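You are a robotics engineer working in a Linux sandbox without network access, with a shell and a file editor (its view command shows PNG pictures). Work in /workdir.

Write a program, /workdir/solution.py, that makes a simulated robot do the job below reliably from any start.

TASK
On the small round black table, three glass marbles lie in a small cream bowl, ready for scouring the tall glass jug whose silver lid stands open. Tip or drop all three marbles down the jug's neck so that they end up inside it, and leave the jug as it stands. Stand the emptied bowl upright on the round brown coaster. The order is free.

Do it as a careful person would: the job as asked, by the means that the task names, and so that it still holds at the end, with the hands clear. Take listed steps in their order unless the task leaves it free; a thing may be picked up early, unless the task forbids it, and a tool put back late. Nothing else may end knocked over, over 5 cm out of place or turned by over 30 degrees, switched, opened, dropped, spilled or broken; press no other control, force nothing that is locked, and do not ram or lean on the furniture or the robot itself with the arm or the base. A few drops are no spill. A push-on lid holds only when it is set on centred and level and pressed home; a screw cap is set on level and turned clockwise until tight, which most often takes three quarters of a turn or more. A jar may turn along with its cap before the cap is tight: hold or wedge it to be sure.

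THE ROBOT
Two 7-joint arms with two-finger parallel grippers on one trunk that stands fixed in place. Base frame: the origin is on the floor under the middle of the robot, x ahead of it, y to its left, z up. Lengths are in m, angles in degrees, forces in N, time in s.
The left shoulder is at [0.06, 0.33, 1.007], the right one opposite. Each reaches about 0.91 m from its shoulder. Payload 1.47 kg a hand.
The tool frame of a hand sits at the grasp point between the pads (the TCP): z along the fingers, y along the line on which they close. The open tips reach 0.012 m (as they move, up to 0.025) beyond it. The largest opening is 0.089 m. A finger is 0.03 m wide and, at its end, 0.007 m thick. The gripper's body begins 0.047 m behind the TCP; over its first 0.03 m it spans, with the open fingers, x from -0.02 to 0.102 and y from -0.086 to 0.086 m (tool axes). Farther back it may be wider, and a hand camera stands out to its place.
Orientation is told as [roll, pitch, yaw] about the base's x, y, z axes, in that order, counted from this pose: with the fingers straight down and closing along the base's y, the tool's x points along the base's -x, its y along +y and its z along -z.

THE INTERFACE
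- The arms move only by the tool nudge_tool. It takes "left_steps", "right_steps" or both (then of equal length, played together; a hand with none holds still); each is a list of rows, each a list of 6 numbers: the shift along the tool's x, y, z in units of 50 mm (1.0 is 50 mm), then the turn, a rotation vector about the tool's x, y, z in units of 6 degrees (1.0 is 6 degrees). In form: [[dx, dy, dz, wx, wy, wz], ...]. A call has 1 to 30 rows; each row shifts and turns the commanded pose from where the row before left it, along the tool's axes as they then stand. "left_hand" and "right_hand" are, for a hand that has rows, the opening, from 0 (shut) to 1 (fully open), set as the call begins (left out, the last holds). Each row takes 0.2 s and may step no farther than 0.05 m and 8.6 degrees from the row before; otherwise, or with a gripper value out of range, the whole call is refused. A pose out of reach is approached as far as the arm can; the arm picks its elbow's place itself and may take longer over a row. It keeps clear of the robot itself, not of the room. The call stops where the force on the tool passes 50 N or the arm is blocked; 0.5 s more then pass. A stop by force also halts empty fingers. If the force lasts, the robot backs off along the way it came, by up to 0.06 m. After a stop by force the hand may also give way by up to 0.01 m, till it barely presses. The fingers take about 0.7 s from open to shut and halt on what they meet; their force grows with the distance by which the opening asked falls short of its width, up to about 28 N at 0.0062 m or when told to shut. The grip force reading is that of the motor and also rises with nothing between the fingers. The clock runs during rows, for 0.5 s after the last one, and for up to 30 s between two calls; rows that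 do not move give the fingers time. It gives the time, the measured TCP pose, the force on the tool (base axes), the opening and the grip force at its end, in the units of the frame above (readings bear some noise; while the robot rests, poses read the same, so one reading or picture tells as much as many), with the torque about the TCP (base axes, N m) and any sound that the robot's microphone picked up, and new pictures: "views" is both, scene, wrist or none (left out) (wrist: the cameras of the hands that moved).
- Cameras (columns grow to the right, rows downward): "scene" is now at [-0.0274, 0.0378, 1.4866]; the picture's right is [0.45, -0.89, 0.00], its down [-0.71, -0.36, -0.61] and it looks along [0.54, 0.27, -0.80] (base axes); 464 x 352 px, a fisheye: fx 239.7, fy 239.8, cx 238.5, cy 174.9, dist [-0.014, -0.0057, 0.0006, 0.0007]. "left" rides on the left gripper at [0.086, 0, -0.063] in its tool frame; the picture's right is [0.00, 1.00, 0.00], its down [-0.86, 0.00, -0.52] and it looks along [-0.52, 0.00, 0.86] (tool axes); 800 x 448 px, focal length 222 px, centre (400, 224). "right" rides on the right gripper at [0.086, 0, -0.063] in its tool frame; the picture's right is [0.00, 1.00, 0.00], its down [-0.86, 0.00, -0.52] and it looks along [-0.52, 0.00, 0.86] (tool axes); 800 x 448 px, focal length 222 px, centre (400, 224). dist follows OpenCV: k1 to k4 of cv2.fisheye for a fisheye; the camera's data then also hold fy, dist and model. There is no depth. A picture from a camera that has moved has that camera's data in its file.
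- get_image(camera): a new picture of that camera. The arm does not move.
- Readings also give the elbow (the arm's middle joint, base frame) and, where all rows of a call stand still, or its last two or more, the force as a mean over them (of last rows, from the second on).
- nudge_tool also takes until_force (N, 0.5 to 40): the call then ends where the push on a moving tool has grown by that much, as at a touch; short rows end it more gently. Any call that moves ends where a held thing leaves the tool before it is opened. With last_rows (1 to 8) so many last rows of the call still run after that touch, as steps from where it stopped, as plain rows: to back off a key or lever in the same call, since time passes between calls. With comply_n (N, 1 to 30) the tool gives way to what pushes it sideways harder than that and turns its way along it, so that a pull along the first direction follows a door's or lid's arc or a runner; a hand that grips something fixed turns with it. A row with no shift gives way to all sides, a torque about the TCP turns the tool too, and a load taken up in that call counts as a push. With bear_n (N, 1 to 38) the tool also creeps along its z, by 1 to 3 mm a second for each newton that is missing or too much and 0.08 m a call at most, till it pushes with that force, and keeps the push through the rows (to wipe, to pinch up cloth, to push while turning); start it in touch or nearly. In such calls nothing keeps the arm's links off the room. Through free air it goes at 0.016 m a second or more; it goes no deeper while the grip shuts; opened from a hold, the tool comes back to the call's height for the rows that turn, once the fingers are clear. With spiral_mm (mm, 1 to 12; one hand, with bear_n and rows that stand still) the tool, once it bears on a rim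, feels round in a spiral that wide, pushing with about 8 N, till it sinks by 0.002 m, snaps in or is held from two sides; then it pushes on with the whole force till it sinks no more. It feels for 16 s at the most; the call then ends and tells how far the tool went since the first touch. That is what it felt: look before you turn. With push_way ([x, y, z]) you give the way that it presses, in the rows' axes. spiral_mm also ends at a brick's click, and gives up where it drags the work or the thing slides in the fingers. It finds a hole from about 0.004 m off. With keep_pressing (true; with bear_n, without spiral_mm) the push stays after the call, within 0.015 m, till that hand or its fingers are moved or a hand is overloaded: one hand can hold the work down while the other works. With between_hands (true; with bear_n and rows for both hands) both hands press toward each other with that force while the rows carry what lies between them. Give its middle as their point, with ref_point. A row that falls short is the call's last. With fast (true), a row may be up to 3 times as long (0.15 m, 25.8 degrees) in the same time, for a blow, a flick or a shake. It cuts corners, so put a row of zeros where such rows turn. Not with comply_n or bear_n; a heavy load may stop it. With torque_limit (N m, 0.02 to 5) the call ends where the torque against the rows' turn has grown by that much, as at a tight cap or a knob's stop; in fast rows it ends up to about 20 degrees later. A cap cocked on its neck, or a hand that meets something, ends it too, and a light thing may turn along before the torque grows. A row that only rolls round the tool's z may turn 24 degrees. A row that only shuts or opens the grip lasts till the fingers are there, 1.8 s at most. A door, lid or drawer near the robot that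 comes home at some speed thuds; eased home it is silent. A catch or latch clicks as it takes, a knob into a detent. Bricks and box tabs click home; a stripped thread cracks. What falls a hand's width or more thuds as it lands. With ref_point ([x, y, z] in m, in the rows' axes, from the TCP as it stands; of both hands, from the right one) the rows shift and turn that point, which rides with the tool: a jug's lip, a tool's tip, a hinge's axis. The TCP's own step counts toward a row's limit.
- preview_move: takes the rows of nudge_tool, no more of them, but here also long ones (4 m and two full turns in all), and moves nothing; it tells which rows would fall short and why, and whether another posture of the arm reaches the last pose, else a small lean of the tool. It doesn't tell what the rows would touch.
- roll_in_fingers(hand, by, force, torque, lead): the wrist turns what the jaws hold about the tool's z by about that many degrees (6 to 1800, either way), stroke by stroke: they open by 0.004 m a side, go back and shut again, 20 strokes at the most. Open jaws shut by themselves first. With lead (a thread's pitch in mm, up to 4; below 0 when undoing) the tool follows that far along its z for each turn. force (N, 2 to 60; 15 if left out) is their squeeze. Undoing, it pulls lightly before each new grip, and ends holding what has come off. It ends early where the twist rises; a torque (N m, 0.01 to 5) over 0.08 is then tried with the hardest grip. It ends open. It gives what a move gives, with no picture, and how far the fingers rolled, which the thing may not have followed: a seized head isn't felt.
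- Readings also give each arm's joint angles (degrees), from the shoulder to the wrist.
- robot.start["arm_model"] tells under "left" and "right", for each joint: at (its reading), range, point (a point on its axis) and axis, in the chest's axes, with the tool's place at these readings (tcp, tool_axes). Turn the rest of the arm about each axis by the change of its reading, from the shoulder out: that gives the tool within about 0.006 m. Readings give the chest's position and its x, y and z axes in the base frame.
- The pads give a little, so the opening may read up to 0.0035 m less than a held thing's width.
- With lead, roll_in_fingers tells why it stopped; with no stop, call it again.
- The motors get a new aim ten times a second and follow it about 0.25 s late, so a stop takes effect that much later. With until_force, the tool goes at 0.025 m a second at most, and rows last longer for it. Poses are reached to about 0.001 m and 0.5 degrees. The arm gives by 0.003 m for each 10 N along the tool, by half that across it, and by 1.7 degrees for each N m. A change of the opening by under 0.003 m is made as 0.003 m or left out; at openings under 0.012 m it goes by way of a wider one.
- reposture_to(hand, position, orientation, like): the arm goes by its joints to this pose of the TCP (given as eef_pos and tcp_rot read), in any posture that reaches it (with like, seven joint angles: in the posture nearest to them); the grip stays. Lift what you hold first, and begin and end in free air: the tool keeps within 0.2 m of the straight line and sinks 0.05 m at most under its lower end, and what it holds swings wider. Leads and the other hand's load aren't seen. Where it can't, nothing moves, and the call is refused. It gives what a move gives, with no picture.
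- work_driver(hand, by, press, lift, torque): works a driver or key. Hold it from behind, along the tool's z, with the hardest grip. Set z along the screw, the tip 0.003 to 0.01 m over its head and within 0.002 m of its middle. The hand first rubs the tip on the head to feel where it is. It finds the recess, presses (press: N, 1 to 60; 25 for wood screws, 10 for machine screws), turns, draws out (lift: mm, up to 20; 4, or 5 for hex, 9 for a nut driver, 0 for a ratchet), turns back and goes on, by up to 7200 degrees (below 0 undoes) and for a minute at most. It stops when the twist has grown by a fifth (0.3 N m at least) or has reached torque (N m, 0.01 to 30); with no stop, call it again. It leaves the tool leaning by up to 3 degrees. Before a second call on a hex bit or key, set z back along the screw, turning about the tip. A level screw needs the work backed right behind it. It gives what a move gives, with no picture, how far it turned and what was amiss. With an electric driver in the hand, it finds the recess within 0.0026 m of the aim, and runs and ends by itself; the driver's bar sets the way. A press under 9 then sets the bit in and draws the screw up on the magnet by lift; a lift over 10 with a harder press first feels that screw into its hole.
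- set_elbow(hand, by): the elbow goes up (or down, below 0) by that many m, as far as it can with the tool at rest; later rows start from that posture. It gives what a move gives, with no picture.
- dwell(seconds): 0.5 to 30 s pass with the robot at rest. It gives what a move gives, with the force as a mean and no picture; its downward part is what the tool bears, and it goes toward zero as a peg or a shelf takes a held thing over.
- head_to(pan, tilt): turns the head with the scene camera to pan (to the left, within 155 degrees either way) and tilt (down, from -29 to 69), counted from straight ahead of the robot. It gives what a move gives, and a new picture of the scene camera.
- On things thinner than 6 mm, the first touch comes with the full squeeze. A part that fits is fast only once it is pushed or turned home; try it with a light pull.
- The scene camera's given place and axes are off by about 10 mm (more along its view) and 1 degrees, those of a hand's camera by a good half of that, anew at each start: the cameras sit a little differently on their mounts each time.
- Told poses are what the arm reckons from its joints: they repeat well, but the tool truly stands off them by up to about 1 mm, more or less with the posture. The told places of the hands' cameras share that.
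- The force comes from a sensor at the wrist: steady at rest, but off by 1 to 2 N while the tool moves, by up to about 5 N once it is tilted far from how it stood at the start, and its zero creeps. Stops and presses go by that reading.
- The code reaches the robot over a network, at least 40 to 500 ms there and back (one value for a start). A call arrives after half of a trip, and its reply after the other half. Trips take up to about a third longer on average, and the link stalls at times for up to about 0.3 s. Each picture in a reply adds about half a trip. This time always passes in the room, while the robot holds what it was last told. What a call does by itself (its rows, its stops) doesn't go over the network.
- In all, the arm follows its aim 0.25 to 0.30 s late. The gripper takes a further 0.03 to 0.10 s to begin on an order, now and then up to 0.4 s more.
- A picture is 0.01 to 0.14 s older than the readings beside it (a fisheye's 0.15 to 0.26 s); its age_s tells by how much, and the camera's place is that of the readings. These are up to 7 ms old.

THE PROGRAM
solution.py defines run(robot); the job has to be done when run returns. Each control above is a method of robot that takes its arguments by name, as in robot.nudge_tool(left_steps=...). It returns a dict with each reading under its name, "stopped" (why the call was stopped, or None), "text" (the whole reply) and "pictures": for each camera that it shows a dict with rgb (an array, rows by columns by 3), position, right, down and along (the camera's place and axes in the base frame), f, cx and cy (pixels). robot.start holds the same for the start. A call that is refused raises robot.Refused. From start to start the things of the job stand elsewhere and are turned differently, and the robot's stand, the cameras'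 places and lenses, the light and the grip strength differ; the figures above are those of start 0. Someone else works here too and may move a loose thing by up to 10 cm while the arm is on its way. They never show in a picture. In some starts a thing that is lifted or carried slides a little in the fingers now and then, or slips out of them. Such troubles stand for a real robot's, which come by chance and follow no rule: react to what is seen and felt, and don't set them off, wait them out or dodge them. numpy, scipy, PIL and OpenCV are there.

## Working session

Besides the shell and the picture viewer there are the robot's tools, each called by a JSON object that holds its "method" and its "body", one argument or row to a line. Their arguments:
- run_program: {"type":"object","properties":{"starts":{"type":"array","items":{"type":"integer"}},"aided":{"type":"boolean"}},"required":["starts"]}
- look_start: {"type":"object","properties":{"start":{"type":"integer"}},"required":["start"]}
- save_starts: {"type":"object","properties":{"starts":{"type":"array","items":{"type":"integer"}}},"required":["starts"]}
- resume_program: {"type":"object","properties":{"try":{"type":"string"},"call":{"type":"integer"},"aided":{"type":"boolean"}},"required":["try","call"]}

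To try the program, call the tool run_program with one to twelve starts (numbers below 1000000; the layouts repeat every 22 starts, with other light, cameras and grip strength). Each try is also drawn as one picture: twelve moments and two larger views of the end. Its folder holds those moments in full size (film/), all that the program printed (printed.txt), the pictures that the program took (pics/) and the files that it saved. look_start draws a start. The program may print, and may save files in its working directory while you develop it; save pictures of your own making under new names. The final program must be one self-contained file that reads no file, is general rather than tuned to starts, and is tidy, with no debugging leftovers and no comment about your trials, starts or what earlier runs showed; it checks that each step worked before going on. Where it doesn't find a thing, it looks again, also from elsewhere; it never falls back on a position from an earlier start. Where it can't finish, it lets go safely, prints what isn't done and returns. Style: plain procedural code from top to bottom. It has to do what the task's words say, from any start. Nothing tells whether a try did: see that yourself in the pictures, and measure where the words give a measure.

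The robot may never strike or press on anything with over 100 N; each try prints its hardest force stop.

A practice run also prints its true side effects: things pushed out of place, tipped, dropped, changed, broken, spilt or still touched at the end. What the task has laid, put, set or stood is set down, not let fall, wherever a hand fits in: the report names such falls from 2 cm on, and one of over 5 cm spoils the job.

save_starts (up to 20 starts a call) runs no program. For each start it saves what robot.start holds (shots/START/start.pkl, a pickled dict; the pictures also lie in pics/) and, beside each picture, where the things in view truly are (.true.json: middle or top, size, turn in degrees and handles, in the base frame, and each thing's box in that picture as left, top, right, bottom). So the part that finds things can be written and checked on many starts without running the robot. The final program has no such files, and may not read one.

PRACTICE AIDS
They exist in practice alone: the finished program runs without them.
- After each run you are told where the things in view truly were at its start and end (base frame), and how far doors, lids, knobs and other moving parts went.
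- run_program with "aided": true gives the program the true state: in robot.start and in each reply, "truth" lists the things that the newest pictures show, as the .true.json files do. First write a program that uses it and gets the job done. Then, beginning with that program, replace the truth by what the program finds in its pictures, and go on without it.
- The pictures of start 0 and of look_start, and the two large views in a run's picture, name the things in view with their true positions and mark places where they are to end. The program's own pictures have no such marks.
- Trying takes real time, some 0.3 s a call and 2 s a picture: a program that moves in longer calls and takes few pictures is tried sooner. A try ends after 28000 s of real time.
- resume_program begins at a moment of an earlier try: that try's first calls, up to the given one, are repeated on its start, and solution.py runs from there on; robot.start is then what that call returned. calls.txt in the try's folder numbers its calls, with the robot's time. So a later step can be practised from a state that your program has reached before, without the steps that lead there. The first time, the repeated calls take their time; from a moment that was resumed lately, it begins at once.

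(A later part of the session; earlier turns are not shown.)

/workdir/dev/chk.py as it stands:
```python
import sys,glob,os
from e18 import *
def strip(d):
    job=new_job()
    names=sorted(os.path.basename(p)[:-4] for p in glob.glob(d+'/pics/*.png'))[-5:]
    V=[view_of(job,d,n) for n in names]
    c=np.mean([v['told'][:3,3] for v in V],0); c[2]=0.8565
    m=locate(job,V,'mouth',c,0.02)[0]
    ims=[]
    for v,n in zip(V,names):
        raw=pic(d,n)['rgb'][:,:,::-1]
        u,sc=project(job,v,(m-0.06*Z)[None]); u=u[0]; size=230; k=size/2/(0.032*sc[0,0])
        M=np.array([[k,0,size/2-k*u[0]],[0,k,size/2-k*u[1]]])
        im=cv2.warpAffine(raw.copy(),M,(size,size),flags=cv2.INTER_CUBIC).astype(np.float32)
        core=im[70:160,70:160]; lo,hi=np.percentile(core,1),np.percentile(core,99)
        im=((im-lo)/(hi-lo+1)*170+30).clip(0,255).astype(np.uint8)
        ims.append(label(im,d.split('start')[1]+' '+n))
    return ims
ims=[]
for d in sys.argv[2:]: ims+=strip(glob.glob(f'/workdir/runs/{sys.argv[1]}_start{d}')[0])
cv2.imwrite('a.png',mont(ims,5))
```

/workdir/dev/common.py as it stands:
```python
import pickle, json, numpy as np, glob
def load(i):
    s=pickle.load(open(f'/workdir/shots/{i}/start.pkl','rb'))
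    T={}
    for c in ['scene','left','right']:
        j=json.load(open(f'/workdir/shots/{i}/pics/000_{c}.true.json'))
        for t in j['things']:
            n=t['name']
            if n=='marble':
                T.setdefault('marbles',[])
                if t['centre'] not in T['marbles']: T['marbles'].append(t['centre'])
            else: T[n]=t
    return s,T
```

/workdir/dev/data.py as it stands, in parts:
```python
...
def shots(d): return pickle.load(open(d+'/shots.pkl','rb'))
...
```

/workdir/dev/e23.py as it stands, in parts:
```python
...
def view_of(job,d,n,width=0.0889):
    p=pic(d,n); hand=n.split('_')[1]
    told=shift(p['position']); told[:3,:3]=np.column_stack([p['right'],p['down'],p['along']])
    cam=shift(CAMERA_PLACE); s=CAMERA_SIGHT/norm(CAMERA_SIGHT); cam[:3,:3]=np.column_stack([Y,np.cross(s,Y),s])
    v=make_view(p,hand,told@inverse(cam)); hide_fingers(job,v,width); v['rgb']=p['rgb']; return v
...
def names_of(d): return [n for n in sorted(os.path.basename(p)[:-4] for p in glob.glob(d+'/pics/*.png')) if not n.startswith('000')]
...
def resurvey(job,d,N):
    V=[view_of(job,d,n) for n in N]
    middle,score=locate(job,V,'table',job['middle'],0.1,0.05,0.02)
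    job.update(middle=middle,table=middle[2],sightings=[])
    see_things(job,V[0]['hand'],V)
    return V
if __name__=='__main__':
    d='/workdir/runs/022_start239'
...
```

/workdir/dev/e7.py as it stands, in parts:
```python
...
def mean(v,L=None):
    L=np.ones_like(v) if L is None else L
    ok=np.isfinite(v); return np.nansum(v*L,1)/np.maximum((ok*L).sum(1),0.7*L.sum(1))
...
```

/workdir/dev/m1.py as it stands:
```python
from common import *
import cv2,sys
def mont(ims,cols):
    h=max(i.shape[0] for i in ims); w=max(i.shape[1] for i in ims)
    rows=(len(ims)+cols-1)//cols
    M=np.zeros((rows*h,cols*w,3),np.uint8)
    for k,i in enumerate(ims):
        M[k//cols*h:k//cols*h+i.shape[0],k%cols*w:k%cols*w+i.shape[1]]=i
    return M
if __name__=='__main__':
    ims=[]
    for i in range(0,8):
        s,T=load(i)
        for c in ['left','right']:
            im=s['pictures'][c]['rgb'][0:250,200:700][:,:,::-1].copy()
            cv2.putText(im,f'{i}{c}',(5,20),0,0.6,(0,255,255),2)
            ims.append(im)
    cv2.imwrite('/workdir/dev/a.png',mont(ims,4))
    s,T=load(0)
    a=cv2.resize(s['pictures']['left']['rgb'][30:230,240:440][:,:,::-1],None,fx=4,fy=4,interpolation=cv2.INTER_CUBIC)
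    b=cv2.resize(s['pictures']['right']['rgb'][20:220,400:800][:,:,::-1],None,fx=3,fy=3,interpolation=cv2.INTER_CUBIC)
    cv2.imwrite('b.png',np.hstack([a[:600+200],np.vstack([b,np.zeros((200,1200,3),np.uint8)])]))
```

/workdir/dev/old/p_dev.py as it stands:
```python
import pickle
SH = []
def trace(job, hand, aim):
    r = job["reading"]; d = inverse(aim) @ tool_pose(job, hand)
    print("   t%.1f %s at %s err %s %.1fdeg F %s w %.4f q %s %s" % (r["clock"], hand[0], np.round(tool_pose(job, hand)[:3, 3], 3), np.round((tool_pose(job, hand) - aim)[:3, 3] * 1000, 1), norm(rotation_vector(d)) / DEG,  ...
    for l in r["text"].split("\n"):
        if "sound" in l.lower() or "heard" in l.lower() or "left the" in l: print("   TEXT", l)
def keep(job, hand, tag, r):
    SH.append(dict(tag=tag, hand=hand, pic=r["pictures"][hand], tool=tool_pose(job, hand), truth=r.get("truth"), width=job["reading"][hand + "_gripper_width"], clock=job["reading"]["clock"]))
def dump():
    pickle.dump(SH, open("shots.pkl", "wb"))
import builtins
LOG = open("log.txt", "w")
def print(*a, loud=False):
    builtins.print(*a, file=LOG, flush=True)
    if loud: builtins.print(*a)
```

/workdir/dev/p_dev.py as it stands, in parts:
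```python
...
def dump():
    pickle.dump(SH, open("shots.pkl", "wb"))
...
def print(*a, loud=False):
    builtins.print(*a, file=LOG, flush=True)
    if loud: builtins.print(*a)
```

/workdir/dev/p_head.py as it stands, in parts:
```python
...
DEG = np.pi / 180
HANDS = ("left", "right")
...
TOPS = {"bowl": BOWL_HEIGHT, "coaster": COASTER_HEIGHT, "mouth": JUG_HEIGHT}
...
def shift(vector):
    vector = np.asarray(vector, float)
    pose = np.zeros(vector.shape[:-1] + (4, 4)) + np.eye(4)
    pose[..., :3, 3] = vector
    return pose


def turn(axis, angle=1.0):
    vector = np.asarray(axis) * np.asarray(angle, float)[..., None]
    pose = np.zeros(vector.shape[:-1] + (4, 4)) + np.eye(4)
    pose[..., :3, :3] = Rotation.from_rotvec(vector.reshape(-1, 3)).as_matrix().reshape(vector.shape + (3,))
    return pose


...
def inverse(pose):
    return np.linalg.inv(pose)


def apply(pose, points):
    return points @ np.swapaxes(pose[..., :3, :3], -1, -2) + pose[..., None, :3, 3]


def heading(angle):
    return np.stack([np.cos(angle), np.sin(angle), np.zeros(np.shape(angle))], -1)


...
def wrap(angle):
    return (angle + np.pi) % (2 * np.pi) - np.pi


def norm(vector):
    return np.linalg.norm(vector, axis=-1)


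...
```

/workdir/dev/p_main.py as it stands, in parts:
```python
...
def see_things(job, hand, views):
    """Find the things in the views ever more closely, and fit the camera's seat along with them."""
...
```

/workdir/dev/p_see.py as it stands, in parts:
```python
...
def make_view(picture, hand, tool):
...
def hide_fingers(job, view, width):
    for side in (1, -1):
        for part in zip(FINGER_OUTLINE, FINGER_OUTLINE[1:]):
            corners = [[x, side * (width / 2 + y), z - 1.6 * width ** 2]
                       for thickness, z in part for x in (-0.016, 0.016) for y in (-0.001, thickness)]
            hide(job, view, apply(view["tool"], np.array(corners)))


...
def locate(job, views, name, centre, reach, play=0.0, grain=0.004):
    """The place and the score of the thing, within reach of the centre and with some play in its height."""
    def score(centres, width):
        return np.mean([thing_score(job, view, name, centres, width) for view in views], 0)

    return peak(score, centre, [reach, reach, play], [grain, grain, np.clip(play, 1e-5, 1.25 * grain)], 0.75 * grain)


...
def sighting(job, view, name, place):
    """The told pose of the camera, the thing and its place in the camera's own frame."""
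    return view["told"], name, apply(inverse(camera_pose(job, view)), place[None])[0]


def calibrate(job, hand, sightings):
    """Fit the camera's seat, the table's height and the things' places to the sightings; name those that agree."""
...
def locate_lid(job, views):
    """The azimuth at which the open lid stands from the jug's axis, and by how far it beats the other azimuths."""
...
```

```bash
cd /workdir/dev; python - <<'E'
from common import load
for i in (11,33,1001,19,1009):
    s,T=load(i); print(i,i%22,{k:(v['centre'],v['yaw']) for k,v in T.items() if k!='marbles'})
E
for r in 007 008 009 010 011 012 013 020; do d=$(ls -d ../runs/${r}_* | head -1); echo $d $(ls $d | tr '\n' ' '); ls $d/pics/*.png | xargs -n1 basename | sed 's/.png//' | head -16| tr '\n' ' '; echo; done; sed -n 1,75p ../runs/022_start231/calls.txt | awk '{printf "%s:%s ",$1,$4}'; ls ../runs/022_start231/pics/*.png | xargs -n1 basename | sed 's/.png//' | tr '\n' ' '
```

```text
../runs/007_start25 calls.txt film.png log.txt printed.txt shots.pkl solution.py

../runs/008_start100 calls.txt film.png log.txt printed.txt shots.pkl solution.py

../runs/009_start102 calls.txt film.png log.txt printed.txt shots.pkl solution.py

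../runs/010_start113 calls.txt film.png log.txt printed.txt shots.pkl solution.py

../runs/011_start0 calls.txt film.png log.txt printed.txt shots.pkl solution.py

../runs/012_start0 calls.txt film.png log.txt printed.txt shots.pkl solution.py

../runs/013_start132 calls.txt film.png printed.txt solution.py

../runs/020_start141 calls.txt film film.png log.txt pics printed.txt shots.pkl solution.py
000_left 000_right 000_scene 003_left 004_right 009_right 012_right 014_right 017_right 019_right 022_right 024_right 032_right 036_right 038_right 044_right 
1:nudge_tool 2:nudge_tool 3:get_image 4:get_image 5:reposture_to 6:nudge_tool 7:reposture_to 8:get_image 9:reposture_to 10:get_image 11:reposture_to 12:get_image 13:reposture_to 14:get_image 15:reposture_to 16:get_image 17:reposture_to 18:get_image 19:nudge_tool 20:get_image 21:nudge_tool 22:nudge_tool 23:nudge_tool 24:nudge_tool 25:nudge_tool 26:get_image 27:nudge_tool 28:nudge_tool 29:get_image 30:nudge_tool 31:get_image 32:nudge_tool 33:nudge_tool 34:nudge_tool 35:get_image 36:nudge_tool 37:nudge_tool 38:get_image 39:nudge_tool 40:get_image 41:nudge_tool 42:get_image 43:nudge_tool 44:nudge_tool 45:nudge_tool 46:nudge_tool 47:nudge_tool 48:reposture_to 49:nudge_tool 50:reposture_to 51:get_image 52:reposture_to 53:get_image 54:reposture_to 55:get_image 56:reposture_to 57:get_image 58:reposture_to 59:get_image 60:get_image 61:reposture_to 62:nudge_tool 63:get_image 64:nudge_tool 65:get_image 66:nudge_tool 67:get_image 68:nudge_tool 69:get_image 70:nudge_tool 71:get_image 72:nudge_tool 000_left 000_right 000_scene 003_left 004_right 009_right 012_right 014_right 017_right 019_right 022_right 024_right 032_right 036_right 038_right 044_right 048_right 050_right 053_right 065_right 067_right 069_right 072_right 075_right 076_right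 079_right 082_right 084_right 086_right 088_right Traceback (most recent call last):
  File "<stdin>", line 3, in <module>
KeyError: 'yaw'
ls: cannot access '../runs/007_start25/pics/*.png': No such file or directory
basename: missing operand
Try 'basename --help' for more information.
ls: cannot access '../runs/008_start100/pics/*.png': No such file or directory
basename: missing operand
Try 'basename --help' for more information.
ls: cannot access '../runs/009_start102/pics/*.png': No such file or directory
basename: missing operand
Try 'basename --help' for more information.
ls: cannot access '../runs/010_start113/pics/*.png': No such file or directory
basename: missing operand
Try 'basename --help' for more information.
ls: cannot access '../runs/011_start0/pics/*.png': No such file or directory
basename: missing operand
Try 'basename --help' for more information.
ls: cannot access '../runs/012_start0/pics/*.png': No such file or directory
basename: missing operand
Try 'basename --help' for more information.
ls: cannot access '../runs/013_start132/pics/*.png': No such file or directory
basename: missing operand
Try 'basename --help' for more information.
```

```bash
cd /workdir/dev; python - <<'E'
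from common import load
import pickle,glob,numpy as np
for i in (11,33,1001,19,1009):
    s,T=load(i); print(i,i%22,{k:(v['centre'],v.get('yaw')) for k,v in T.items() if k!='marbles'})
for r in ('007','008','009','010','011','012','020'):
    d=sorted(glob.glob(f'/workdir/runs/{r}_*'))[0]
    S=pickle.load(open(d+'/shots.pkl','rb'))
    print(r,type(S),len(S),type(S[0]), list(S[0].keys()) if isinstance(S[0],dict) else [type(x) for x in S[0]])
    print([ (s.get('tag') or s.get('name') or s.get('who')) for s in S][:12])
E
cat p_dev.py; df -h /workdir | tail -1
```

```text
11 11 {'claret jug': ([0.478, -0.099, 0.705], -40.0), 'small cream bowl': ([0.506, 0.068, 0.576], 137.0), 'leather coaster': ([0.333, -0.001, 0.558], -50.0), 'claret jug lid': ([0.506, -0.123, 0.891], None)}
33 11 {'claret jug': ([0.478, -0.099, 0.705], -40.0), 'small cream bowl': ([0.506, 0.068, 0.576], 137.0), 'leather coaster': ([0.333, -0.001, 0.558], -50.0), 'claret jug lid': ([0.506, -0.123, 0.891], None)}
1001 11 {'claret jug': ([0.478, -0.099, 0.705], -40.0), 'small cream bowl': ([0.506, 0.068, 0.576], 137.0), 'leather coaster': ([0.333, -0.001, 0.558], -50.0), 'claret jug lid': ([0.506, -0.123, 0.891], None)}
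19 19 {'claret jug': ([0.421, 0.159, 0.705], 17.0), 'small cream bowl': ([0.447, -0.037, 0.576], -48.0), 'leather coaster': ([0.565, 0.0, 0.558], 52.0), 'claret jug lid': ([0.457, 0.17, 0.891], None)}
1009 19 {'claret jug': ([0.421, 0.159, 0.705], 17.0), 'small cream bowl': ([0.447, -0.037, 0.576], -48.0), 'leather coaster': ([0.565, 0.0, 0.558], 52.0), 'claret jug lid': ([0.457, 0.17, 0.891], None)}
007 <class 'list'> 16 <class 'dict'> ['tag', 'hand', 'pic', 'tool', 'truth', 'width', 'clock']
['survey', 'survey', 'survey', 'survey', 'survey', 'high', 'pre', 'at', 'lifted', 'overjug', 'tilt45', 'tilt85']
008 <class 'list'> 18 <class 'dict'> ['tag', 'hand', 'pic', 'tool', 'truth', 'width', 'clock']
['find_table', 'find_table', 'survey', 'survey', 'survey', 'survey', 'survey', 'take_bowl', 'take_bowl', 'take_bowl', 'aim_at_mouth', 'aim_at_mouth']
009 <class 'list'> 21 <class 'dict'> ['tag', 'hand', 'pic', 'tool', 'truth', 'width', 'clock']
['find_table', 'find_table', 'look_around', 'look_around', 'look_around', 'look_around', 'look_around', 'take_bowl', 'take_bowl', 'take_bowl', 'aim_at_mouth', 'aim_at_mouth']
010 <class 'list'> 22 <class 'dict'> ['tag', 'hand', 'pic', 'tool', 'truth', 'width', 'clock']
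['find_table', 'find_table', 'look_around', 'look_around', 'look_around', 'look_around', 'look_around', 'take_bowl', 'take_bowl', 'take_bowl', 'aim_at_mouth', 'aim_at_mouth']
011 <class 'list'> 28 <class 'dict'> ['tag', 'hand', 'pic', 'tool', 'truth', 'width', 'clock']
['find_table', 'find_table', 'look_around', 'look_around', 'look_around', 'look_around', 'look_around', 'take_bowl', 'take_bowl', 'take_bowl', 'aim_at_mouth', 'find_again']
012 <class 'list'> 30 <class 'dict'> ['tag', 'hand', 'pic', 'tool', 'truth', 'width', 'clock']
['find_table', 'find_table', 'look_around', 'look_around', 'look_around', 'look_around', 'look_around', 'take_bowl', 'take_bowl', 'take_bowl', 'aim_at_mouth', 'look_from_above']
020 <class 'list'> 27 <class 'dict'> ['tag', 'hand', 'pic', 'tool', 'truth', 'width', 'clock']
['find_table', 'find_table', 'look_around', 'look_around', 'look_around', 'look_around', 'look_around', 'take_bowl', 'take_bowl', 'take_bowl', 'aim_at_mouth', 'aim_at_mouth']
import pickle, sys
SH = []
def trace(job, hand, aim):
    r = job["reading"]; d = inverse(aim) @ tool_pose(job, hand)
    print("   t%.1f %s at %s err %s %.1fdeg F %s w %.4f q %s %s" % (r["clock"], hand[0], np.round(tool_pose(job, hand)[:3, 3], 3), np.round((tool_pose(job, hand) - aim)[:3, 3] * 1000, 1), norm(rotation_vector(d)) / DEG, r[hand + "_contact_force"], r[hand + "_gripper_width"], np.round(joints(job, hand) / DEG).astype(int).tolist(), r["stopped"] or ""))
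    for l in r["text"].split("\n"):
        if "sound" in l.lower() or "heard" in l.lower() or "left the" in l: print("   TEXT", l)
def keep(job, hand, tag, r):
    SH.append(dict(tag=tag, hand=hand, pic=r["pictures"][hand], tool=tool_pose(job, hand), truth=r.get("truth"), width=job["reading"][hand + "_gripper_width"], clock=job["reading"]["clock"]))
def dump():
    pickle.dump(SH, open("shots.pkl", "wb"))
import builtins
LOG = open("log.txt", "w")
def print(*a, loud=False):
    builtins.print(*a, file=LOG, flush=True)
    if loud: builtins.print(*a)
/dev/vda        252G  4.7G   77G   6% /
```

```bash
cd /workdir/dev
cat > sv.py <<'E'
from e23 import *
import pickle,solution as S
from common import load
def truth(start):
    T=load(start%22)[1]; j=T['claret jug']; lid=j['yaw']*DEG
    m=np.array(j['centre'])-0.0135*heading(lid); m[2]=0.8565
    return {'lid':lid,'mouth':m,'bowl':np.r_[T['small cream bowl']['centre'][:2],0.5945],'coaster':np.r_[T['leather coaster']['centre'][:2],0.56]}
def all_runs():
    out={}
    for d in sorted(glob.glob('/workdir/runs/*_start*')):
        r=int(d.split('/')[-1][:3])
        if r>=7 and r!=13: out[d]=int(d.split('start')[1])
    return out
def first_views(d):
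    """job, survey views, high view, near view"""
    job={'mounts':{h:np.zeros(6) for h in HANDS},'emptied':False}
    if os.path.exists(d+'/shots.pkl'):
        sh=pickle.load(open(d+'/shots.pkl','rb')); sh=[s for s in sh if s['tag']!='find_table'][:7]; V=[]
        for s in sh:
            v=make_view(s['pic'],s['hand'],s['tool']); hide_fingers(job,v,s['width']); v['rgb']=s['pic']['rgb']; V.append(v)
    else:
        N=names_of(d)[2:9]; V=[view_of(job,d,n,0.0889 if i<6 else 0.0294) for i,n in enumerate(N)]
    near=V[6] if V[6]['tool'][2,3]<0.7 and V[6]['hand']==V[0]['hand'] else None
    return job,V[:5],near
def replay(d):
    job,V,near=first_views(d); T=truth(int(d.split('start')[1]))
    c=(T['mouth']+T['bowl']+T['coaster'])/3; c[2]=0.56
    middle,score=locate(job,V,'table',c,0.1,0.05,0.02)
    job.update(middle=middle,table=middle[2],sightings=[]); job.update({n:middle+h*Z for n,h in TOPS.items()})
    hand=V[0]['hand']; out={'d':d,'T':T,'hand':hand}
    try: S.see_things(job,hand,V)
    except S.Setback as e: out['fail']=str(e); return out
    out['lid']=locate_lid(job,V); out['job']={k:(dict(v) if k=='mounts' else v) for k,v in job.items()}
    if near:
        place,score=locate(job,[near],'bowl',job['bowl'],0.02,0.01); out['near']=sighting(job,near,'bowl',place)
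        S.calibrate(job,hand,job['sightings']+[out['near']]); out['job2']=job
    return out
def report(R):
    for o in R:
        if 'fail' in o: print(o['d'][14:],o['fail']); continue
        e=lambda j:' '.join('%5.1f'%x for x in np.r_[(j['mouth']-o['T']['mouth']),norm((j['bowl']-o['T']['bowl'])[:2])]*1000)
        print('%-13s'%o['d'][14:],e(o['job']),'lid %4.0f %.1f'%(wrap(o['lid'][0]-o['T']['lid'])/DEG,o['lid'][1]),'|',e(o['job2']) if 'job2' in o else '',(o.get('job2',o['job'])['mounts'][o['hand']]*1000).round().astype(int))
if __name__=='__main__':
    from multiprocessing import Pool
    cv2.setNumThreads(0)
    with Pool(2) as p: R=p.map(replay,list(all_runs()))
    pickle.dump(R,open('sv_old.pkl','wb')); report(R)
E
time OMP_NUM_THREADS=1 OPENBLAS_NUM_THREADS=1 python sv.py
```

```text
multiprocessing.pool.RemoteTraceback: 
"""
Traceback (most recent call last):
  File "/workdir/dev/sv.py", line 26, in replay
    job,V,near=first_views(d); T=truth(int(d.split('start')[1]))
               ~~~~~~~~~~~^^^
  File "/workdir/dev/sv.py", line 23, in first_views
    near=V[6] if V[6]['tool'][2,3]<0.7 and V[6]['hand']==V[0]['hand'] else None
                 ~^^^
IndexError: list index out of range
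"""

The above exception was the direct cause of the following exception:

Traceback (most recent call last):
  File "/workdir/dev/sv.py", line 46, in <module>
    with Pool(2) as p: R=p.map(replay,list(all_runs()))
                         ~~~~~^^^^^^^^^^^^^^^^^^^^^^^^^
IndexError: list index out of range

real	1m55.366s
user	3m27.195s
sys	0m1.189s
```

```bash
cd /workdir/dev; sed -i "s/near=V\[6\] if V\[6\]/near=V[6] if len(V)>6 and V[6]/; s/    c=(T\['mouth'\]+T/    if len(V)<5 or len({v['hand'] for v in V})>1: return {'d':d,'fail':'no survey'}\n    c=(T['mouth']+T/" sv.py; time OMP_NUM_THREADS=1 OPENBLAS_NUM_THREADS=1 python sv.py
```

```text
007_start25    -0.9  -0.6   2.2   0.1 lid    0 5.5 |  -0.8  -0.4   1.9   0.2 [ 0  2 10  3 -3 -2]
007_start27     1.0  -1.2   1.4   1.1 lid    0 4.4 |   0.7  -0.9   1.0   1.2 [-6  5  0 -2 -3  8]
007_start29    -0.2  -0.6   0.3   1.6 lid   -0 4.5 |   0.0  -0.2   1.2   1.2 [-1  1  8 -3 -4  1]
007_start31    -0.5  -0.3   1.4   0.6 lid   -0 4.3 |  -0.2  -1.0   2.0   0.7 [-7  1 -4 -1 -3 -2]
007_start33     0.7   0.3  -1.7   2.5 lid   -0 4.1 |  -0.6   0.8   0.7   1.6 [ 1  1  4 -3  3  2]
007_start34     2.2  -1.0   0.6   0.9 lid   -0 4.2 |   2.1  -1.2   1.0   0.8 [ -5  -1 -12  -1 -14   9]
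007_start36     0.0   0.1   0.5   1.9 lid    0 5.3 |   0.0   0.6   1.0   1.6 [-4 -1  4  1 -3 -6]
007_start40    -0.8  -0.0  -1.2   2.0 lid    0 5.6 |  -0.7  -0.8   0.5   1.0 [ 0 -1  4  6  6 -2]
007_start43     0.3   0.4   0.8   1.4 lid    1 5.1 |   0.1   0.2   0.9   1.5 [-4 -4  2  8  1 15]
007_start46     0.3  -1.3   2.6   1.2 lid    0 3.7 |   1.4   0.6   0.7   0.9 [  0   1 -11  -5   8   9]
008_start100    0.6   1.2  -3.3   0.4 lid   -0 4.7 |   1.2   0.3   0.2   1.0 [ 0 -1 16  0 -7  4]
008_start101    0.5  -1.1   0.2   1.2 lid    1 5.7 |   0.5  -1.3   0.6   1.0 [ 0  1  4 -1 -3 -5]
009_start102    0.6  -1.3   1.3   2.0 lid   -2 4.9 |   0.7  -1.3   1.2   1.9 [ 1 -4  5  3  1 -2]
009_start103   -1.1  -0.8   1.4   1.2 lid    1 4.9 |  -1.2  -0.6   1.3   1.1 [  2  -6  10   3 -19  -3]
009_start104   -0.9   0.9   1.4   2.0 lid   -1 4.3 |  -0.6   0.7   1.4   2.5 [ 1  4  2 -7 12  4]
009_start105   -0.6   1.6   1.4   2.3 lid   -2 3.8 |   0.8   0.3   0.2   2.2 [-1 -3  0 12  6  3]
009_start106    0.2   1.2  -1.3   2.2 lid    0 3.9 |  [ 1  4  3 -4  5 -4]
009_start107    1.6  -1.2   2.4   1.3 lid    1 2.2 |   1.2  -0.5   0.9   1.1 [  4   2 -11   3   2   5]
009_start108    0.1   1.3   0.4   1.4 lid   -2 4.0 |  -0.1   1.5  -0.2   1.2 [-6 -1 -3 -2 -8  9]
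009_start109    0.4  -0.5  -0.5   2.1 lid    1 6.8 |   0.2  -0.7   0.1   1.9 [ 5  4  6  9  8 -4]
009_start110    0.6   0.5   1.4   1.2 lid    2 4.2 |   0.6   0.3   1.5   1.1 [-3 -4  9  4 -2 11]
009_start111    0.9  -0.9   1.4   1.1 lid    0 4.3 |   0.9  -0.9   1.3   1.1 [ 0  1  5  7 -5 -8]
009_start112   -0.2  -0.2   1.2   2.2 lid    0 4.3 |  -0.4  -0.6   1.5   1.8 [-5  4  2 -3 -1 -5]
009_start113    0.1  -0.7   0.7   1.4 lid   -1 3.0 |  -0.2  -1.7   1.6   1.1 [ -5   4  -3   9   0 -10]
010_start113   -0.4  -0.3   0.2   2.1 lid   -1 3.6 |   0.1  -0.8   1.5   1.6 [ -4   3  -3   9   0 -13]
010_start114    0.2  -4.6   3.5   1.6 lid    2 0.2 |  [ 7  2 -7 -5  5 -2]
010_start115    0.8  -1.2   2.8   1.0 lid    0 4.4 |  -0.5  -1.2   0.8   0.7 [0 2 4 0 1 5]
010_start116    1.8  -0.7   1.8   0.8 lid    0 5.7 |  [ 1 -3  2 -1 -1  6]
010_start117   -1.1  -0.5   0.3   0.9 lid   -0 5.3 |  -1.0  -0.6   0.4   0.7 [ -7   0 -12   4   0  -9]
010_start118   -0.5  -1.7   3.0   1.5 lid   -1 3.6 |  [-1  4  1 -9 -2  8]
010_start119   -1.7   0.8  -1.1   1.2 lid   -0 5.3 |  -1.3   0.2   1.2   1.4 [-3 -2  8 12  4 -1]
010_start120   -0.3   1.0   0.6   2.6 lid   -2 4.8 |   0.0   0.3   1.5   2.3 [-1  6  8  2 -5  4]
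010_start121   -2.1  -2.3   0.4   0.1 lid    1 3.9 |  -1.6  -1.8   1.8   0.7 [-1  3  2 -9 -1  1]
010_start122    1.8   0.4   2.6   2.1 lid   -0 4.8 |   1.5   0.7   1.6   1.7 [  5   3  -5  -8 -14   0]
011_start0      0.9   0.6   0.6   1.0 lid    0 3.6 |   1.3   0.1   1.3   0.8 [0 5 3 1 5 4]
011_start1 no survey
011_start10     0.1   0.4   1.1   0.8 lid   -0 4.3 |   0.2   0.5   0.9   0.8 [ 2 -1  4  0  7  2]
011_start11     1.3   0.5   3.7   1.9 lid   -2 4.2 |   1.2  -0.4   1.9   1.1 [  6   0 -10  -2  14  -6]
011_start2     -0.7  -0.1   0.7   1.4 lid   -1 3.9 |  [ 0 -6 -5  1 -1 -1]
011_start3     -0.5  -0.6   0.5   1.4 lid    0 6.8 |  -0.5  -0.5   0.5   1.3 [  4   4   1 -10  -4   3]
011_start4     -0.8   2.3  -0.6   0.9 lid    0 4.8 |   0.0   1.3   0.9   1.1 [-1  1  7  4  0  4]
011_start5      0.1  -0.1   1.2   0.7 lid    0 4.4 |   0.2  -0.5   1.6   0.6 [  4   2 -12   2   2  -2]
011_start6 no survey
011_start7 no survey
011_start8     -0.4   0.1   1.3   1.0 lid    0 4.8 |  [ -1   1   6  -9   6 -10]
011_start9 no survey
012_start0      1.1   0.2   0.7   0.9 lid   -2 3.9 |   1.2  -0.0   1.1   0.9 [0 4 4 0 5 4]
012_start1      1.9   0.0   3.1   0.5 lid   -2 2.2 |   1.4  -0.2   2.0   0.4 [-3  8 -1 -5 -3  0]
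012_start10     0.3   0.4   0.9   1.1 lid   -0 4.5 |   0.3   0.3   0.9   0.9 [ 1 -1  4  2  7  4]
012_start11 the coaster wasn't seen clearly
012_start2     -0.4  -0.3   0.4   1.4 lid   -1 3.8 |  -0.4  -0.1   0.3   1.4 [ 0 -6 -5  0 -1  0]
012_start3     -0.7  -0.1   0.1   1.8 lid    0 6.8 |  -0.7  -0.2   0.4   1.5 [ 4  4  1 -9 -4  1]
012_start4     -0.6   2.1  -0.4   0.8 lid    0 5.1 |  -0.2   1.4   0.5   0.9 [-1  0  6  3  0  5]
012_start5 no survey
012_start6      0.8  -0.5   1.4   1.2 lid    0 5.5 |  [-4  2 11  1  1  7]
012_start7     -0.5  -0.7  -0.3   1.1 lid   -0 6.6 |  -0.7  -0.3   0.5   0.8 [-2 12  5  3 -5  1]
012_start8 no survey
012_start9 no survey
020_start141   -0.3  -0.8   0.2   0.6 lid   -0 4.6 |  -0.3  -0.9   0.7   0.4 [ 3  4  7  1 -5 -3]
020_start143   -0.8  -1.7   1.1   1.8 lid   -0 5.6 |  -0.8  -1.7   1.2   1.8 [ 0  3  4  7  4 -1]
020_start144    0.6  -0.9   3.1   1.0 lid    1 4.2 |   0.3  -0.2   1.1   0.7 [ 2 -2 -7 -4 -1 -3]
020_start145    0.1  -1.0   0.7   1.4 lid    1 4.8 |   0.1  -0.8   0.4   1.4 [ -3   3 -16   5  -5  -5]
020_start146    1.8   2.8   5.3   1.6 lid    2 2.0 |   0.4  -0.9   1.6   1.0 [  3   4 -11  -9  -1   4]
020_start147    0.0   0.6   0.7   0.6 lid   -1 1.7 |   0.6  -1.7   1.2   0.3 [-5  0 -2  0  2  4]
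020_start148    0.1  -0.2   0.4   1.3 lid   -1 3.5 |   0.1  -0.3   0.6   1.2 [ 3  3  7 -2  4  0]
020_start149   -0.1   2.0   0.7   1.9 lid    0 5.1 |  -0.0   1.4   1.5   2.2 [-3 -6  1  7  1  3]
020_start150    0.4   0.3   0.7   1.5 lid   -1 3.0 |   0.4   0.4   0.5   1.3 [-7 -2 -5 -4  4  5]
020_start151    0.9  -0.1   1.0   0.2 lid   -0 3.5 |   0.8  -0.2   1.0   0.2 [-7 -6  7 10  3 11]
020_start152    1.5  -1.0   2.5   1.2 lid    0 4.0 |   1.0  -0.4   1.0   1.8 [ 0  6 -3  5  4  1]
020_start153    0.4  -0.2   0.2   0.8 lid    1 6.4 |   0.3  -0.4   0.6   0.7 [-4 -2 -5 13 -2 -4]
021_start220    0.7   0.9   0.4   1.2 lid    0 3.8 |   0.8   0.5   1.0   1.1 [ 0  3  7 -4 13 -2]
021_start221    0.9  -0.7   2.5   1.0 lid    0 3.4 |   0.5  -0.5   1.9   1.1 [ 3  2 -4 -8 -7 -8]
021_start222   -0.5   1.7   1.4   3.0 lid   -1 3.0 |  -0.4   1.9   1.3   2.8 [-4  1  7  0 -3  6]
021_start223   -0.9  -0.9   0.3   1.2 lid    0 1.8 |  -0.8  -1.0   0.6   1.0 [-1  0  3 -1  0  3]
021_start224    0.5   1.4  -0.1   0.9 lid    0 4.1 |   0.1   0.6  -0.1   0.9 [ 0  4  0 -2 -7  3]
021_start225   -0.0  -2.0   1.6   2.2 lid    0 4.1 |  -0.3  -1.8   1.1   2.4 [ 0  3 -2  6  8 -6]
021_start226    0.7  -1.2   1.8   0.7 lid   -2 3.0 |  [-1 -2 -3  1  6 -4]
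021_start227   -0.7  -1.4   0.7   0.6 lid   -2 3.4 |  -1.3  -1.0   1.4   0.7 [ 0  3 -5  3  9  4]
021_start228    0.6  -0.4  -0.5   1.3 lid   -1 6.3 |  [-6  4  8 -5 -7  3]
021_start229    0.4  -1.2  -0.1   0.3 lid   -0 5.5 |   0.4  -1.1  -0.3   0.1 [  2  -7 -12  -2   3  -7]
021_start230    0.9   0.3   0.8   1.1 lid   -0 4.7 |   0.8   0.3   1.1   1.0 [-3  1 -5 -2 -2  8]
022_start231    1.1  -1.6   2.4   1.6 lid    1 1.8 |   1.3  -2.1   1.4   1.3 [ 2 -3 -4 -3  2  8]
022_start232    1.2  -0.1   3.7   1.8 lid   -0 4.7 |   0.6   0.1   1.8   1.0 [-4 -4  3  7 -7  8]
022_start233   -0.0  -0.1   0.8   1.9 lid    1 4.6 |  -0.1  -0.2   1.1   1.6 [ -2  -8   1   7   2 -11]
022_start234   -0.5  -0.7   0.2   0.7 lid    0 4.6 |  -0.5  -0.3   1.0   0.4 [ 3 -6 11  3 -4  1]
022_start235   -0.1  -0.4   1.2   1.7 lid    1 1.4 |   0.2  -0.4   1.3   1.9 [ -4   1   0   5  -2 -10]
022_start236    0.2  -1.5   1.0   1.3 lid   -1 1.3 |   0.2  -1.6   1.2   1.3 [ 5  1 -8  3  9 -1]
022_start237   -0.0  -1.4   2.3   0.5 lid    0 3.9 |   0.1  -0.3   0.9   0.6 [ 0 -2  4 -5 -9  6]
022_start238    0.3   0.3   0.2   0.9 lid    0 5.2 |   0.2  -0.2   0.9   0.6 [ -4   4  10   4 -18  -3]
022_start239   -1.8   1.9  -8.4   3.0 lid   -2 0.4 |  [-9  6  9  3 -3 -2]
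022_start240    3.4   0.2  -0.4   2.8 lid    0 5.7 |   3.3   0.4  -1.2   2.6 [-2 -1 -3  3  4  3]
022_start241    2.1   1.9  -2.8   1.7 lid   -0 5.4 |   0.4  -0.3   0.3   1.4 [-1  2  0  1  9  7]
real	1m56.375s
user	3m45.456s
sys	0m0.983s
```

```bash
cd /workdir/dev; cat > e25.py <<'E'
from sv import *
R=[o for o in pickle.load(open('sv_old.pkl','rb')) if 'fail' not in o]
def make(w,softs=(0.25,0.42),sig=0.001,pt=0.008,pr=0.01,mouthsig=1):
  def calibrate(job, hand, sightings):
    told, names, seen = (np.array(column) for column in zip(*sightings))
    index = [list(TOPS).index(name) for name in names]
    near = (names == "bowl") & (seen[:, 2] < 0.25)
    def places(guess):
        return np.column_stack([guess[7:].reshape(-1, 2), guess[6] + list(TOPS.values())])
    def misses(guess):
        local = apply(inverse(told @ shift(guess[:3]) @ turn(guess[3:6])), places(guess)[index, None])[:, 0]
        across = (local[:, :2] * seen[:, 2:] / local[:, 2:] - seen[:, :2]) / sig/np.where(names=='mouth',mouthsig,1)[:,None]
        return np.column_stack([across, near * (local[:, 2] - seen[:, 2]) / 0.0012])
    def residuals(guess, softness):
        miss = misses(guess)
        miss /= (1 + norm(miss)[:, None] ** 2) ** softness
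        return np.r_[w*miss.ravel(), guess[:3] / pt, guess[3:6] / pr, (guess[6:] - known[6:]) / 0.05]
    guess = known = np.concatenate([job["mounts"][hand], [job["table"]]] + [job[name][:2] for name in TOPS])
    for softness in softs:
        guess = least_squares(residuals, guess, x_scale=0.01, args=(softness,)).x
    job["mounts"][hand], job["table"] = guess[:6], guess[6]
    job.update(zip(TOPS, places(guess)))
    return list(names[norm(misses(guess)) < 4])
  return calibrate
def test(a):
    cal=make(**a); E1=[];E2=[]
    for o in R:
        job={**o['job'],'mounts':{h:np.zeros(6) for h in HANDS}}
        err=lambda:np.r_[norm((job['mouth']-o['T']['mouth'])[:2]),abs(job['table']-0.556),norm((job['bowl']-o['T']['bowl'])[:2])]*1000
        cal(job,o['hand'],job['sightings']); E1.append(err())
        if 'near' in o: cal(job,o['hand'],job['sightings']+[o['near']]); E2.append(err())
    f=lambda E:'rms %s max %s'%(np.sqrt(np.mean(np.square(E),0)).round(2),np.max(E,0).round(1))
    return f'{a} | {f(E1)} | {f(E2)}'
if __name__=='__main__':
    from multiprocessing import Pool
    A=[dict(w=w) for w in (1,1.5,2,3,4,6)]+[dict(w=w,pt=0.016) for w in (1,2)]+[dict(w=w,softs=(0.25,)) for w in (1,2,3)]+[dict(w=w,sig=0.002) for w in (2,3,5)]+[dict(w=w,mouthsig=0.6) for w in (1,2,3)]
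    with Pool(2) as p:
        for l in p.imap(test,A): print(l,flush=True)
E
time OMP_NUM_THREADS=1 OPENBLAS_NUM_THREADS=1 python e25.py
```

```text
{'w': 1} | rms [1.51 1.71 1.48] max [4.6 9.5 3. ] | rms [1.22 0.58 1.32] max [3.3 2.2 2.8]
{'w': 1.5} | rms [1.46 1.26 1.45] max [4.3 3.9 3.1] | rms [1.24 0.57 1.33] max [3.3 2.2 2.9]
{'w': 2} | rms [1.49 1.18 1.46] max [4.2 3.9 3.2] | rms [1.25 0.58 1.34] max [3.3 2.1 2.9]
{'w': 3} | rms [1.56 1.26 1.47] max [4.  3.9 3.2] | rms [1.26 0.61 1.35] max [3.3 2.1 2.9]
{'w': 4} | rms [1.57 1.28 1.47] max [4.  4.  3.2] | rms [1.27 0.61 1.35] max [3.4 2.1 2.9]
{'w': 6} | rms [1.57 1.29 1.47] max [4.1 4.  3.2] | rms [1.27 0.61 1.35] max [3.5 2.1 2.9]
{'w': 1, 'pt': 0.016} | rms [1.46 1.52 1.45] max [4.4 7.7 3.1] | rms [1.23 0.58 1.32] max [3.3 2.2 2.8]
{'w': 2, 'pt': 0.016} | rms [1.55 1.27 1.46] max [4.1 3.9 3.2] | rms [1.26 0.59 1.34] max [3.3 2.1 2.9]
{'w': 1, 'softs': (0.25,)} | rms [1.42 1.21 1.47] max [4.2 3.8 3.1] | rms [1.21 0.58 1.34] max [3.4 2.2 2.8]
{'w': 2, 'softs': (0.25,)} | rms [1.44 1.16 1.5 ] max [4.1 2.9 3.2] | rms [1.22 0.59 1.35] max [3.4 2.1 2.9]
{'w': 3, 'softs': (0.25,)} | rms [1.45 1.18 1.51] max [4.4 2.9 3.3] | rms [1.22 0.59 1.35] max [3.4 2.1 2.9]
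{'w': 2, 'sig': 0.002} | rms [1.44 1.46 1.5 ] max [4.1 8.  3.1] | rms [1.21 0.6  1.35] max [3.4 2.1 2.8]
{'w': 3, 'sig': 0.002} | rms [1.45 1.18 1.51] max [3.9 2.9 3.2] | rms [1.22 0.6  1.35] max [3.4 2.1 2.9]
{'w': 5, 'sig': 0.002} | rms [1.47 1.21 1.52] max [4.4 3.1 3.3] | rms [1.22 0.6  1.36] max [3.4 2.  2.9]
{'w': 1, 'mouthsig': 0.6} | rms [1.55 1.64 1.46] max [4.6 7.9 3.1] | rms [1.29 0.71 1.33] max [3.2 2.3 2.9]
{'w': 2, 'mouthsig': 0.6} | rms [1.49 1.25 1.45] max [4.4 3.  3.2] | rms [1.3  0.68 1.34] max [3.3 2.3 2.9]
{'w': 3, 'mouthsig': 0.6} | rms [1.53 1.21 1.47] max [4.3 3.  3.3] | rms [1.32 0.71 1.34] max [3.3 2.3 2.9]
real	0m35.479s
user	1m6.463s
sys	0m0.076s
```

```bash
cd /workdir/dev; cat > e26.py <<'E'
import sv
from sv import *
from e25 import make,R
VAR={'old':dict(w=1),'w2':dict(w=2),'w2L1':dict(w=2,softs=(0.25,)),'w3s2':dict(w=3,sig=0.002)}
fv=sv.first_views
def one(a):
    d,var,extra=a
    S.calibrate=make(**VAR[var])
    def fv2(d):
        job,V,near=fv(d)
        rng=np.random.default_rng(int(d.split('start')[1])+int(d[14:17])*1000)
        off=shift(extra*rng.normal(size=3)*[.004,.004,.007])@turn(extra*rng.normal(size=3)*0.006+1e-9)
        for v in V+[near]*(near is not None): v['told']=v['told']@off
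        return job,V,near
    sv.first_views=fv2
    return sv.replay(d)
if __name__=='__main__':
    from multiprocessing import Pool
    cv2.setNumThreads(0); out={}
    for extra in (0,1.5):
        for var in VAR:
            if (var,extra)==('old',0): O=R
            else:
                with Pool(2) as p: O=p.map(one,[(o['d'],var,extra) for o in R])
            out[var,extra]=O
            err=lambda o,k:np.r_[norm((o[k]['mouth']-o['T']['mouth'])[:2]),abs(o[k]['table']-0.556),norm((o[k]['bowl']-o['T']['bowl'])[:2])]*1000
            f=lambda E:'rms %s max %s n>5 %d'%(np.sqrt(np.mean(np.square(E),0)).round(2),np.max(E,0).round(1),(np.max(E,1)>5).sum())
            G=[o for o in O if 'fail' not in o]; P=[o for o in G if o['lid'][1]>=1]
            print(extra,var,'fail',len(O)-len(G),'lidrej',len(G)-len(P),'lidwrong',sum(abs(wrap(o['lid'][0]-o['T']['lid']))>10*DEG for o in P),f([err(o,'job') for o in G]),'|',f([err(o,'job2') for o in P if 'job2' in o]),flush=True)
    pickle.dump(out,open('e26.pkl','wb'))
E
time OMP_NUM_THREADS=1 OPENBLAS_NUM_THREADS=1 python e26.py
```

```text
0 old fail 0 lidrej 2 lidwrong 0 rms [1.51 1.7  1.48] max [4.6 9.4 3. ] n>5 1 | rms [1.22 0.58 1.32] max [3.3 2.2 2.8] n>5 0
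0 w2 fail 0 lidrej 0 lidwrong 0 rms [1.41 1.25 1.47] max [3.3 4.1 3.2] n>5 0 | rms [1.2  0.58 1.32] max [3.4 2.3 2.9] n>5 0
0 w2L1 fail 0 lidrej 0 lidwrong 0 rms [1.34 1.21 1.49] max [3.  4.  3.2] n>5 0 | rms [1.17 0.59 1.34] max [3.6 2.5 2.9] n>5 0
0 w3s2 fail 0 lidrej 0 lidwrong 0 rms [1.41 1.19 1.49] max [3.5 3.  3.2] n>5 0 | rms [1.19 0.59 1.35] max [3.4 2.2 2.9] n>5 0
1.5 old fail 2 lidrej 4 lidwrong 0 rms [2.23 3.11 1.79] max [ 9.5 14.2  4.6] n>5 7 | rms [1.25 0.95 1.37] max [3.3 5.  3.3] n>5 1
1.5 w2 fail 2 lidrej 0 lidwrong 0 rms [1.48 1.57 1.45] max [3.4 7.6 3.1] n>5 1 | rms [1.19 0.54 1.32] max [3.3 2.2 2.8] n>5 0
Still running in the background as job /tmp/bash_jobs.1000/68bd8b0a4b1f (pid 3603).
```

```bash
cat /tmp/bash_jobs.1000/68bd8b0a4b1f/stdout | tail -3; cd /workdir/dev; python - <<'E'
import pickle
O=pickle.load(open('e26.pkl','rb'))
for k,v in O.items(): print(k,[(o['d'][14:],o['fail']) for o in v if 'fail' in o], sorted(round(float(o['lid'][1]),1) for o in v if 'fail' not in o)[:8])
E
```

```text
1.5 w2 fail 2 lidrej 0 lidwrong 0 rms [1.48 1.57 1.45] max [3.4 7.6 3.1] n>5 1 | rms [1.19 0.54 1.32] max [3.3 2.2 2.8] n>5 0
1.5 w2L1 fail 1 lidrej 0 lidwrong 0 rms [1.42 1.2  1.49] max [3.8 2.7 3.2] n>5 0 | rms [1.17 0.59 1.34] max [3.4 2.2 2.9] n>5 0
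1.5 w3s2 fail 1 lidrej 1 lidwrong 0 rms [1.46 1.22 1.47] max [4.  3.  3.2] n>5 0 | rms [1.15 0.6  1.34] max [3.5 2.2 2.9] n>5 0
('old', 0) [] [0.2, 0.4, 1.3, 1.4, 1.7, 1.8, 1.8, 2.0]
('w2', 0) [] [1.1, 1.1, 1.5, 1.5, 2.2, 2.5, 2.5, 2.9]
('w2L1', 0) [] [1.1, 1.8, 2.3, 2.4, 2.4, 2.9, 3.0, 3.0]
('w3s2', 0) [] [1.1, 1.7, 2.1, 2.2, 2.2, 2.4, 2.7, 2.9]
('old', 1.5) [('007_start33', "the bowl wasn't seen clearly"), ('021_start227', "the mouth wasn't seen clearly")] [0.1, 0.1, 0.5, 0.9, 1.1, 1.2, 1.4, 1.7]
('w2', 1.5) [('007_start33', "the bowl wasn't seen clearly"), ('009_start102', "the mouth wasn't seen clearly")] [1.1, 1.5, 1.7, 2.0, 2.1, 2.4, 2.5, 2.5]
('w2L1', 1.5) [('007_start33', "the bowl wasn't seen clearly")] [1.2, 1.8, 1.9, 2.1, 2.3, 2.5, 2.5, 3.0]
('w3s2', 1.5) [('007_start33', "the bowl wasn't seen clearly")] [0.7, 1.3, 2.2, 2.2, 2.4, 2.6, 2.8, 3.0]
```

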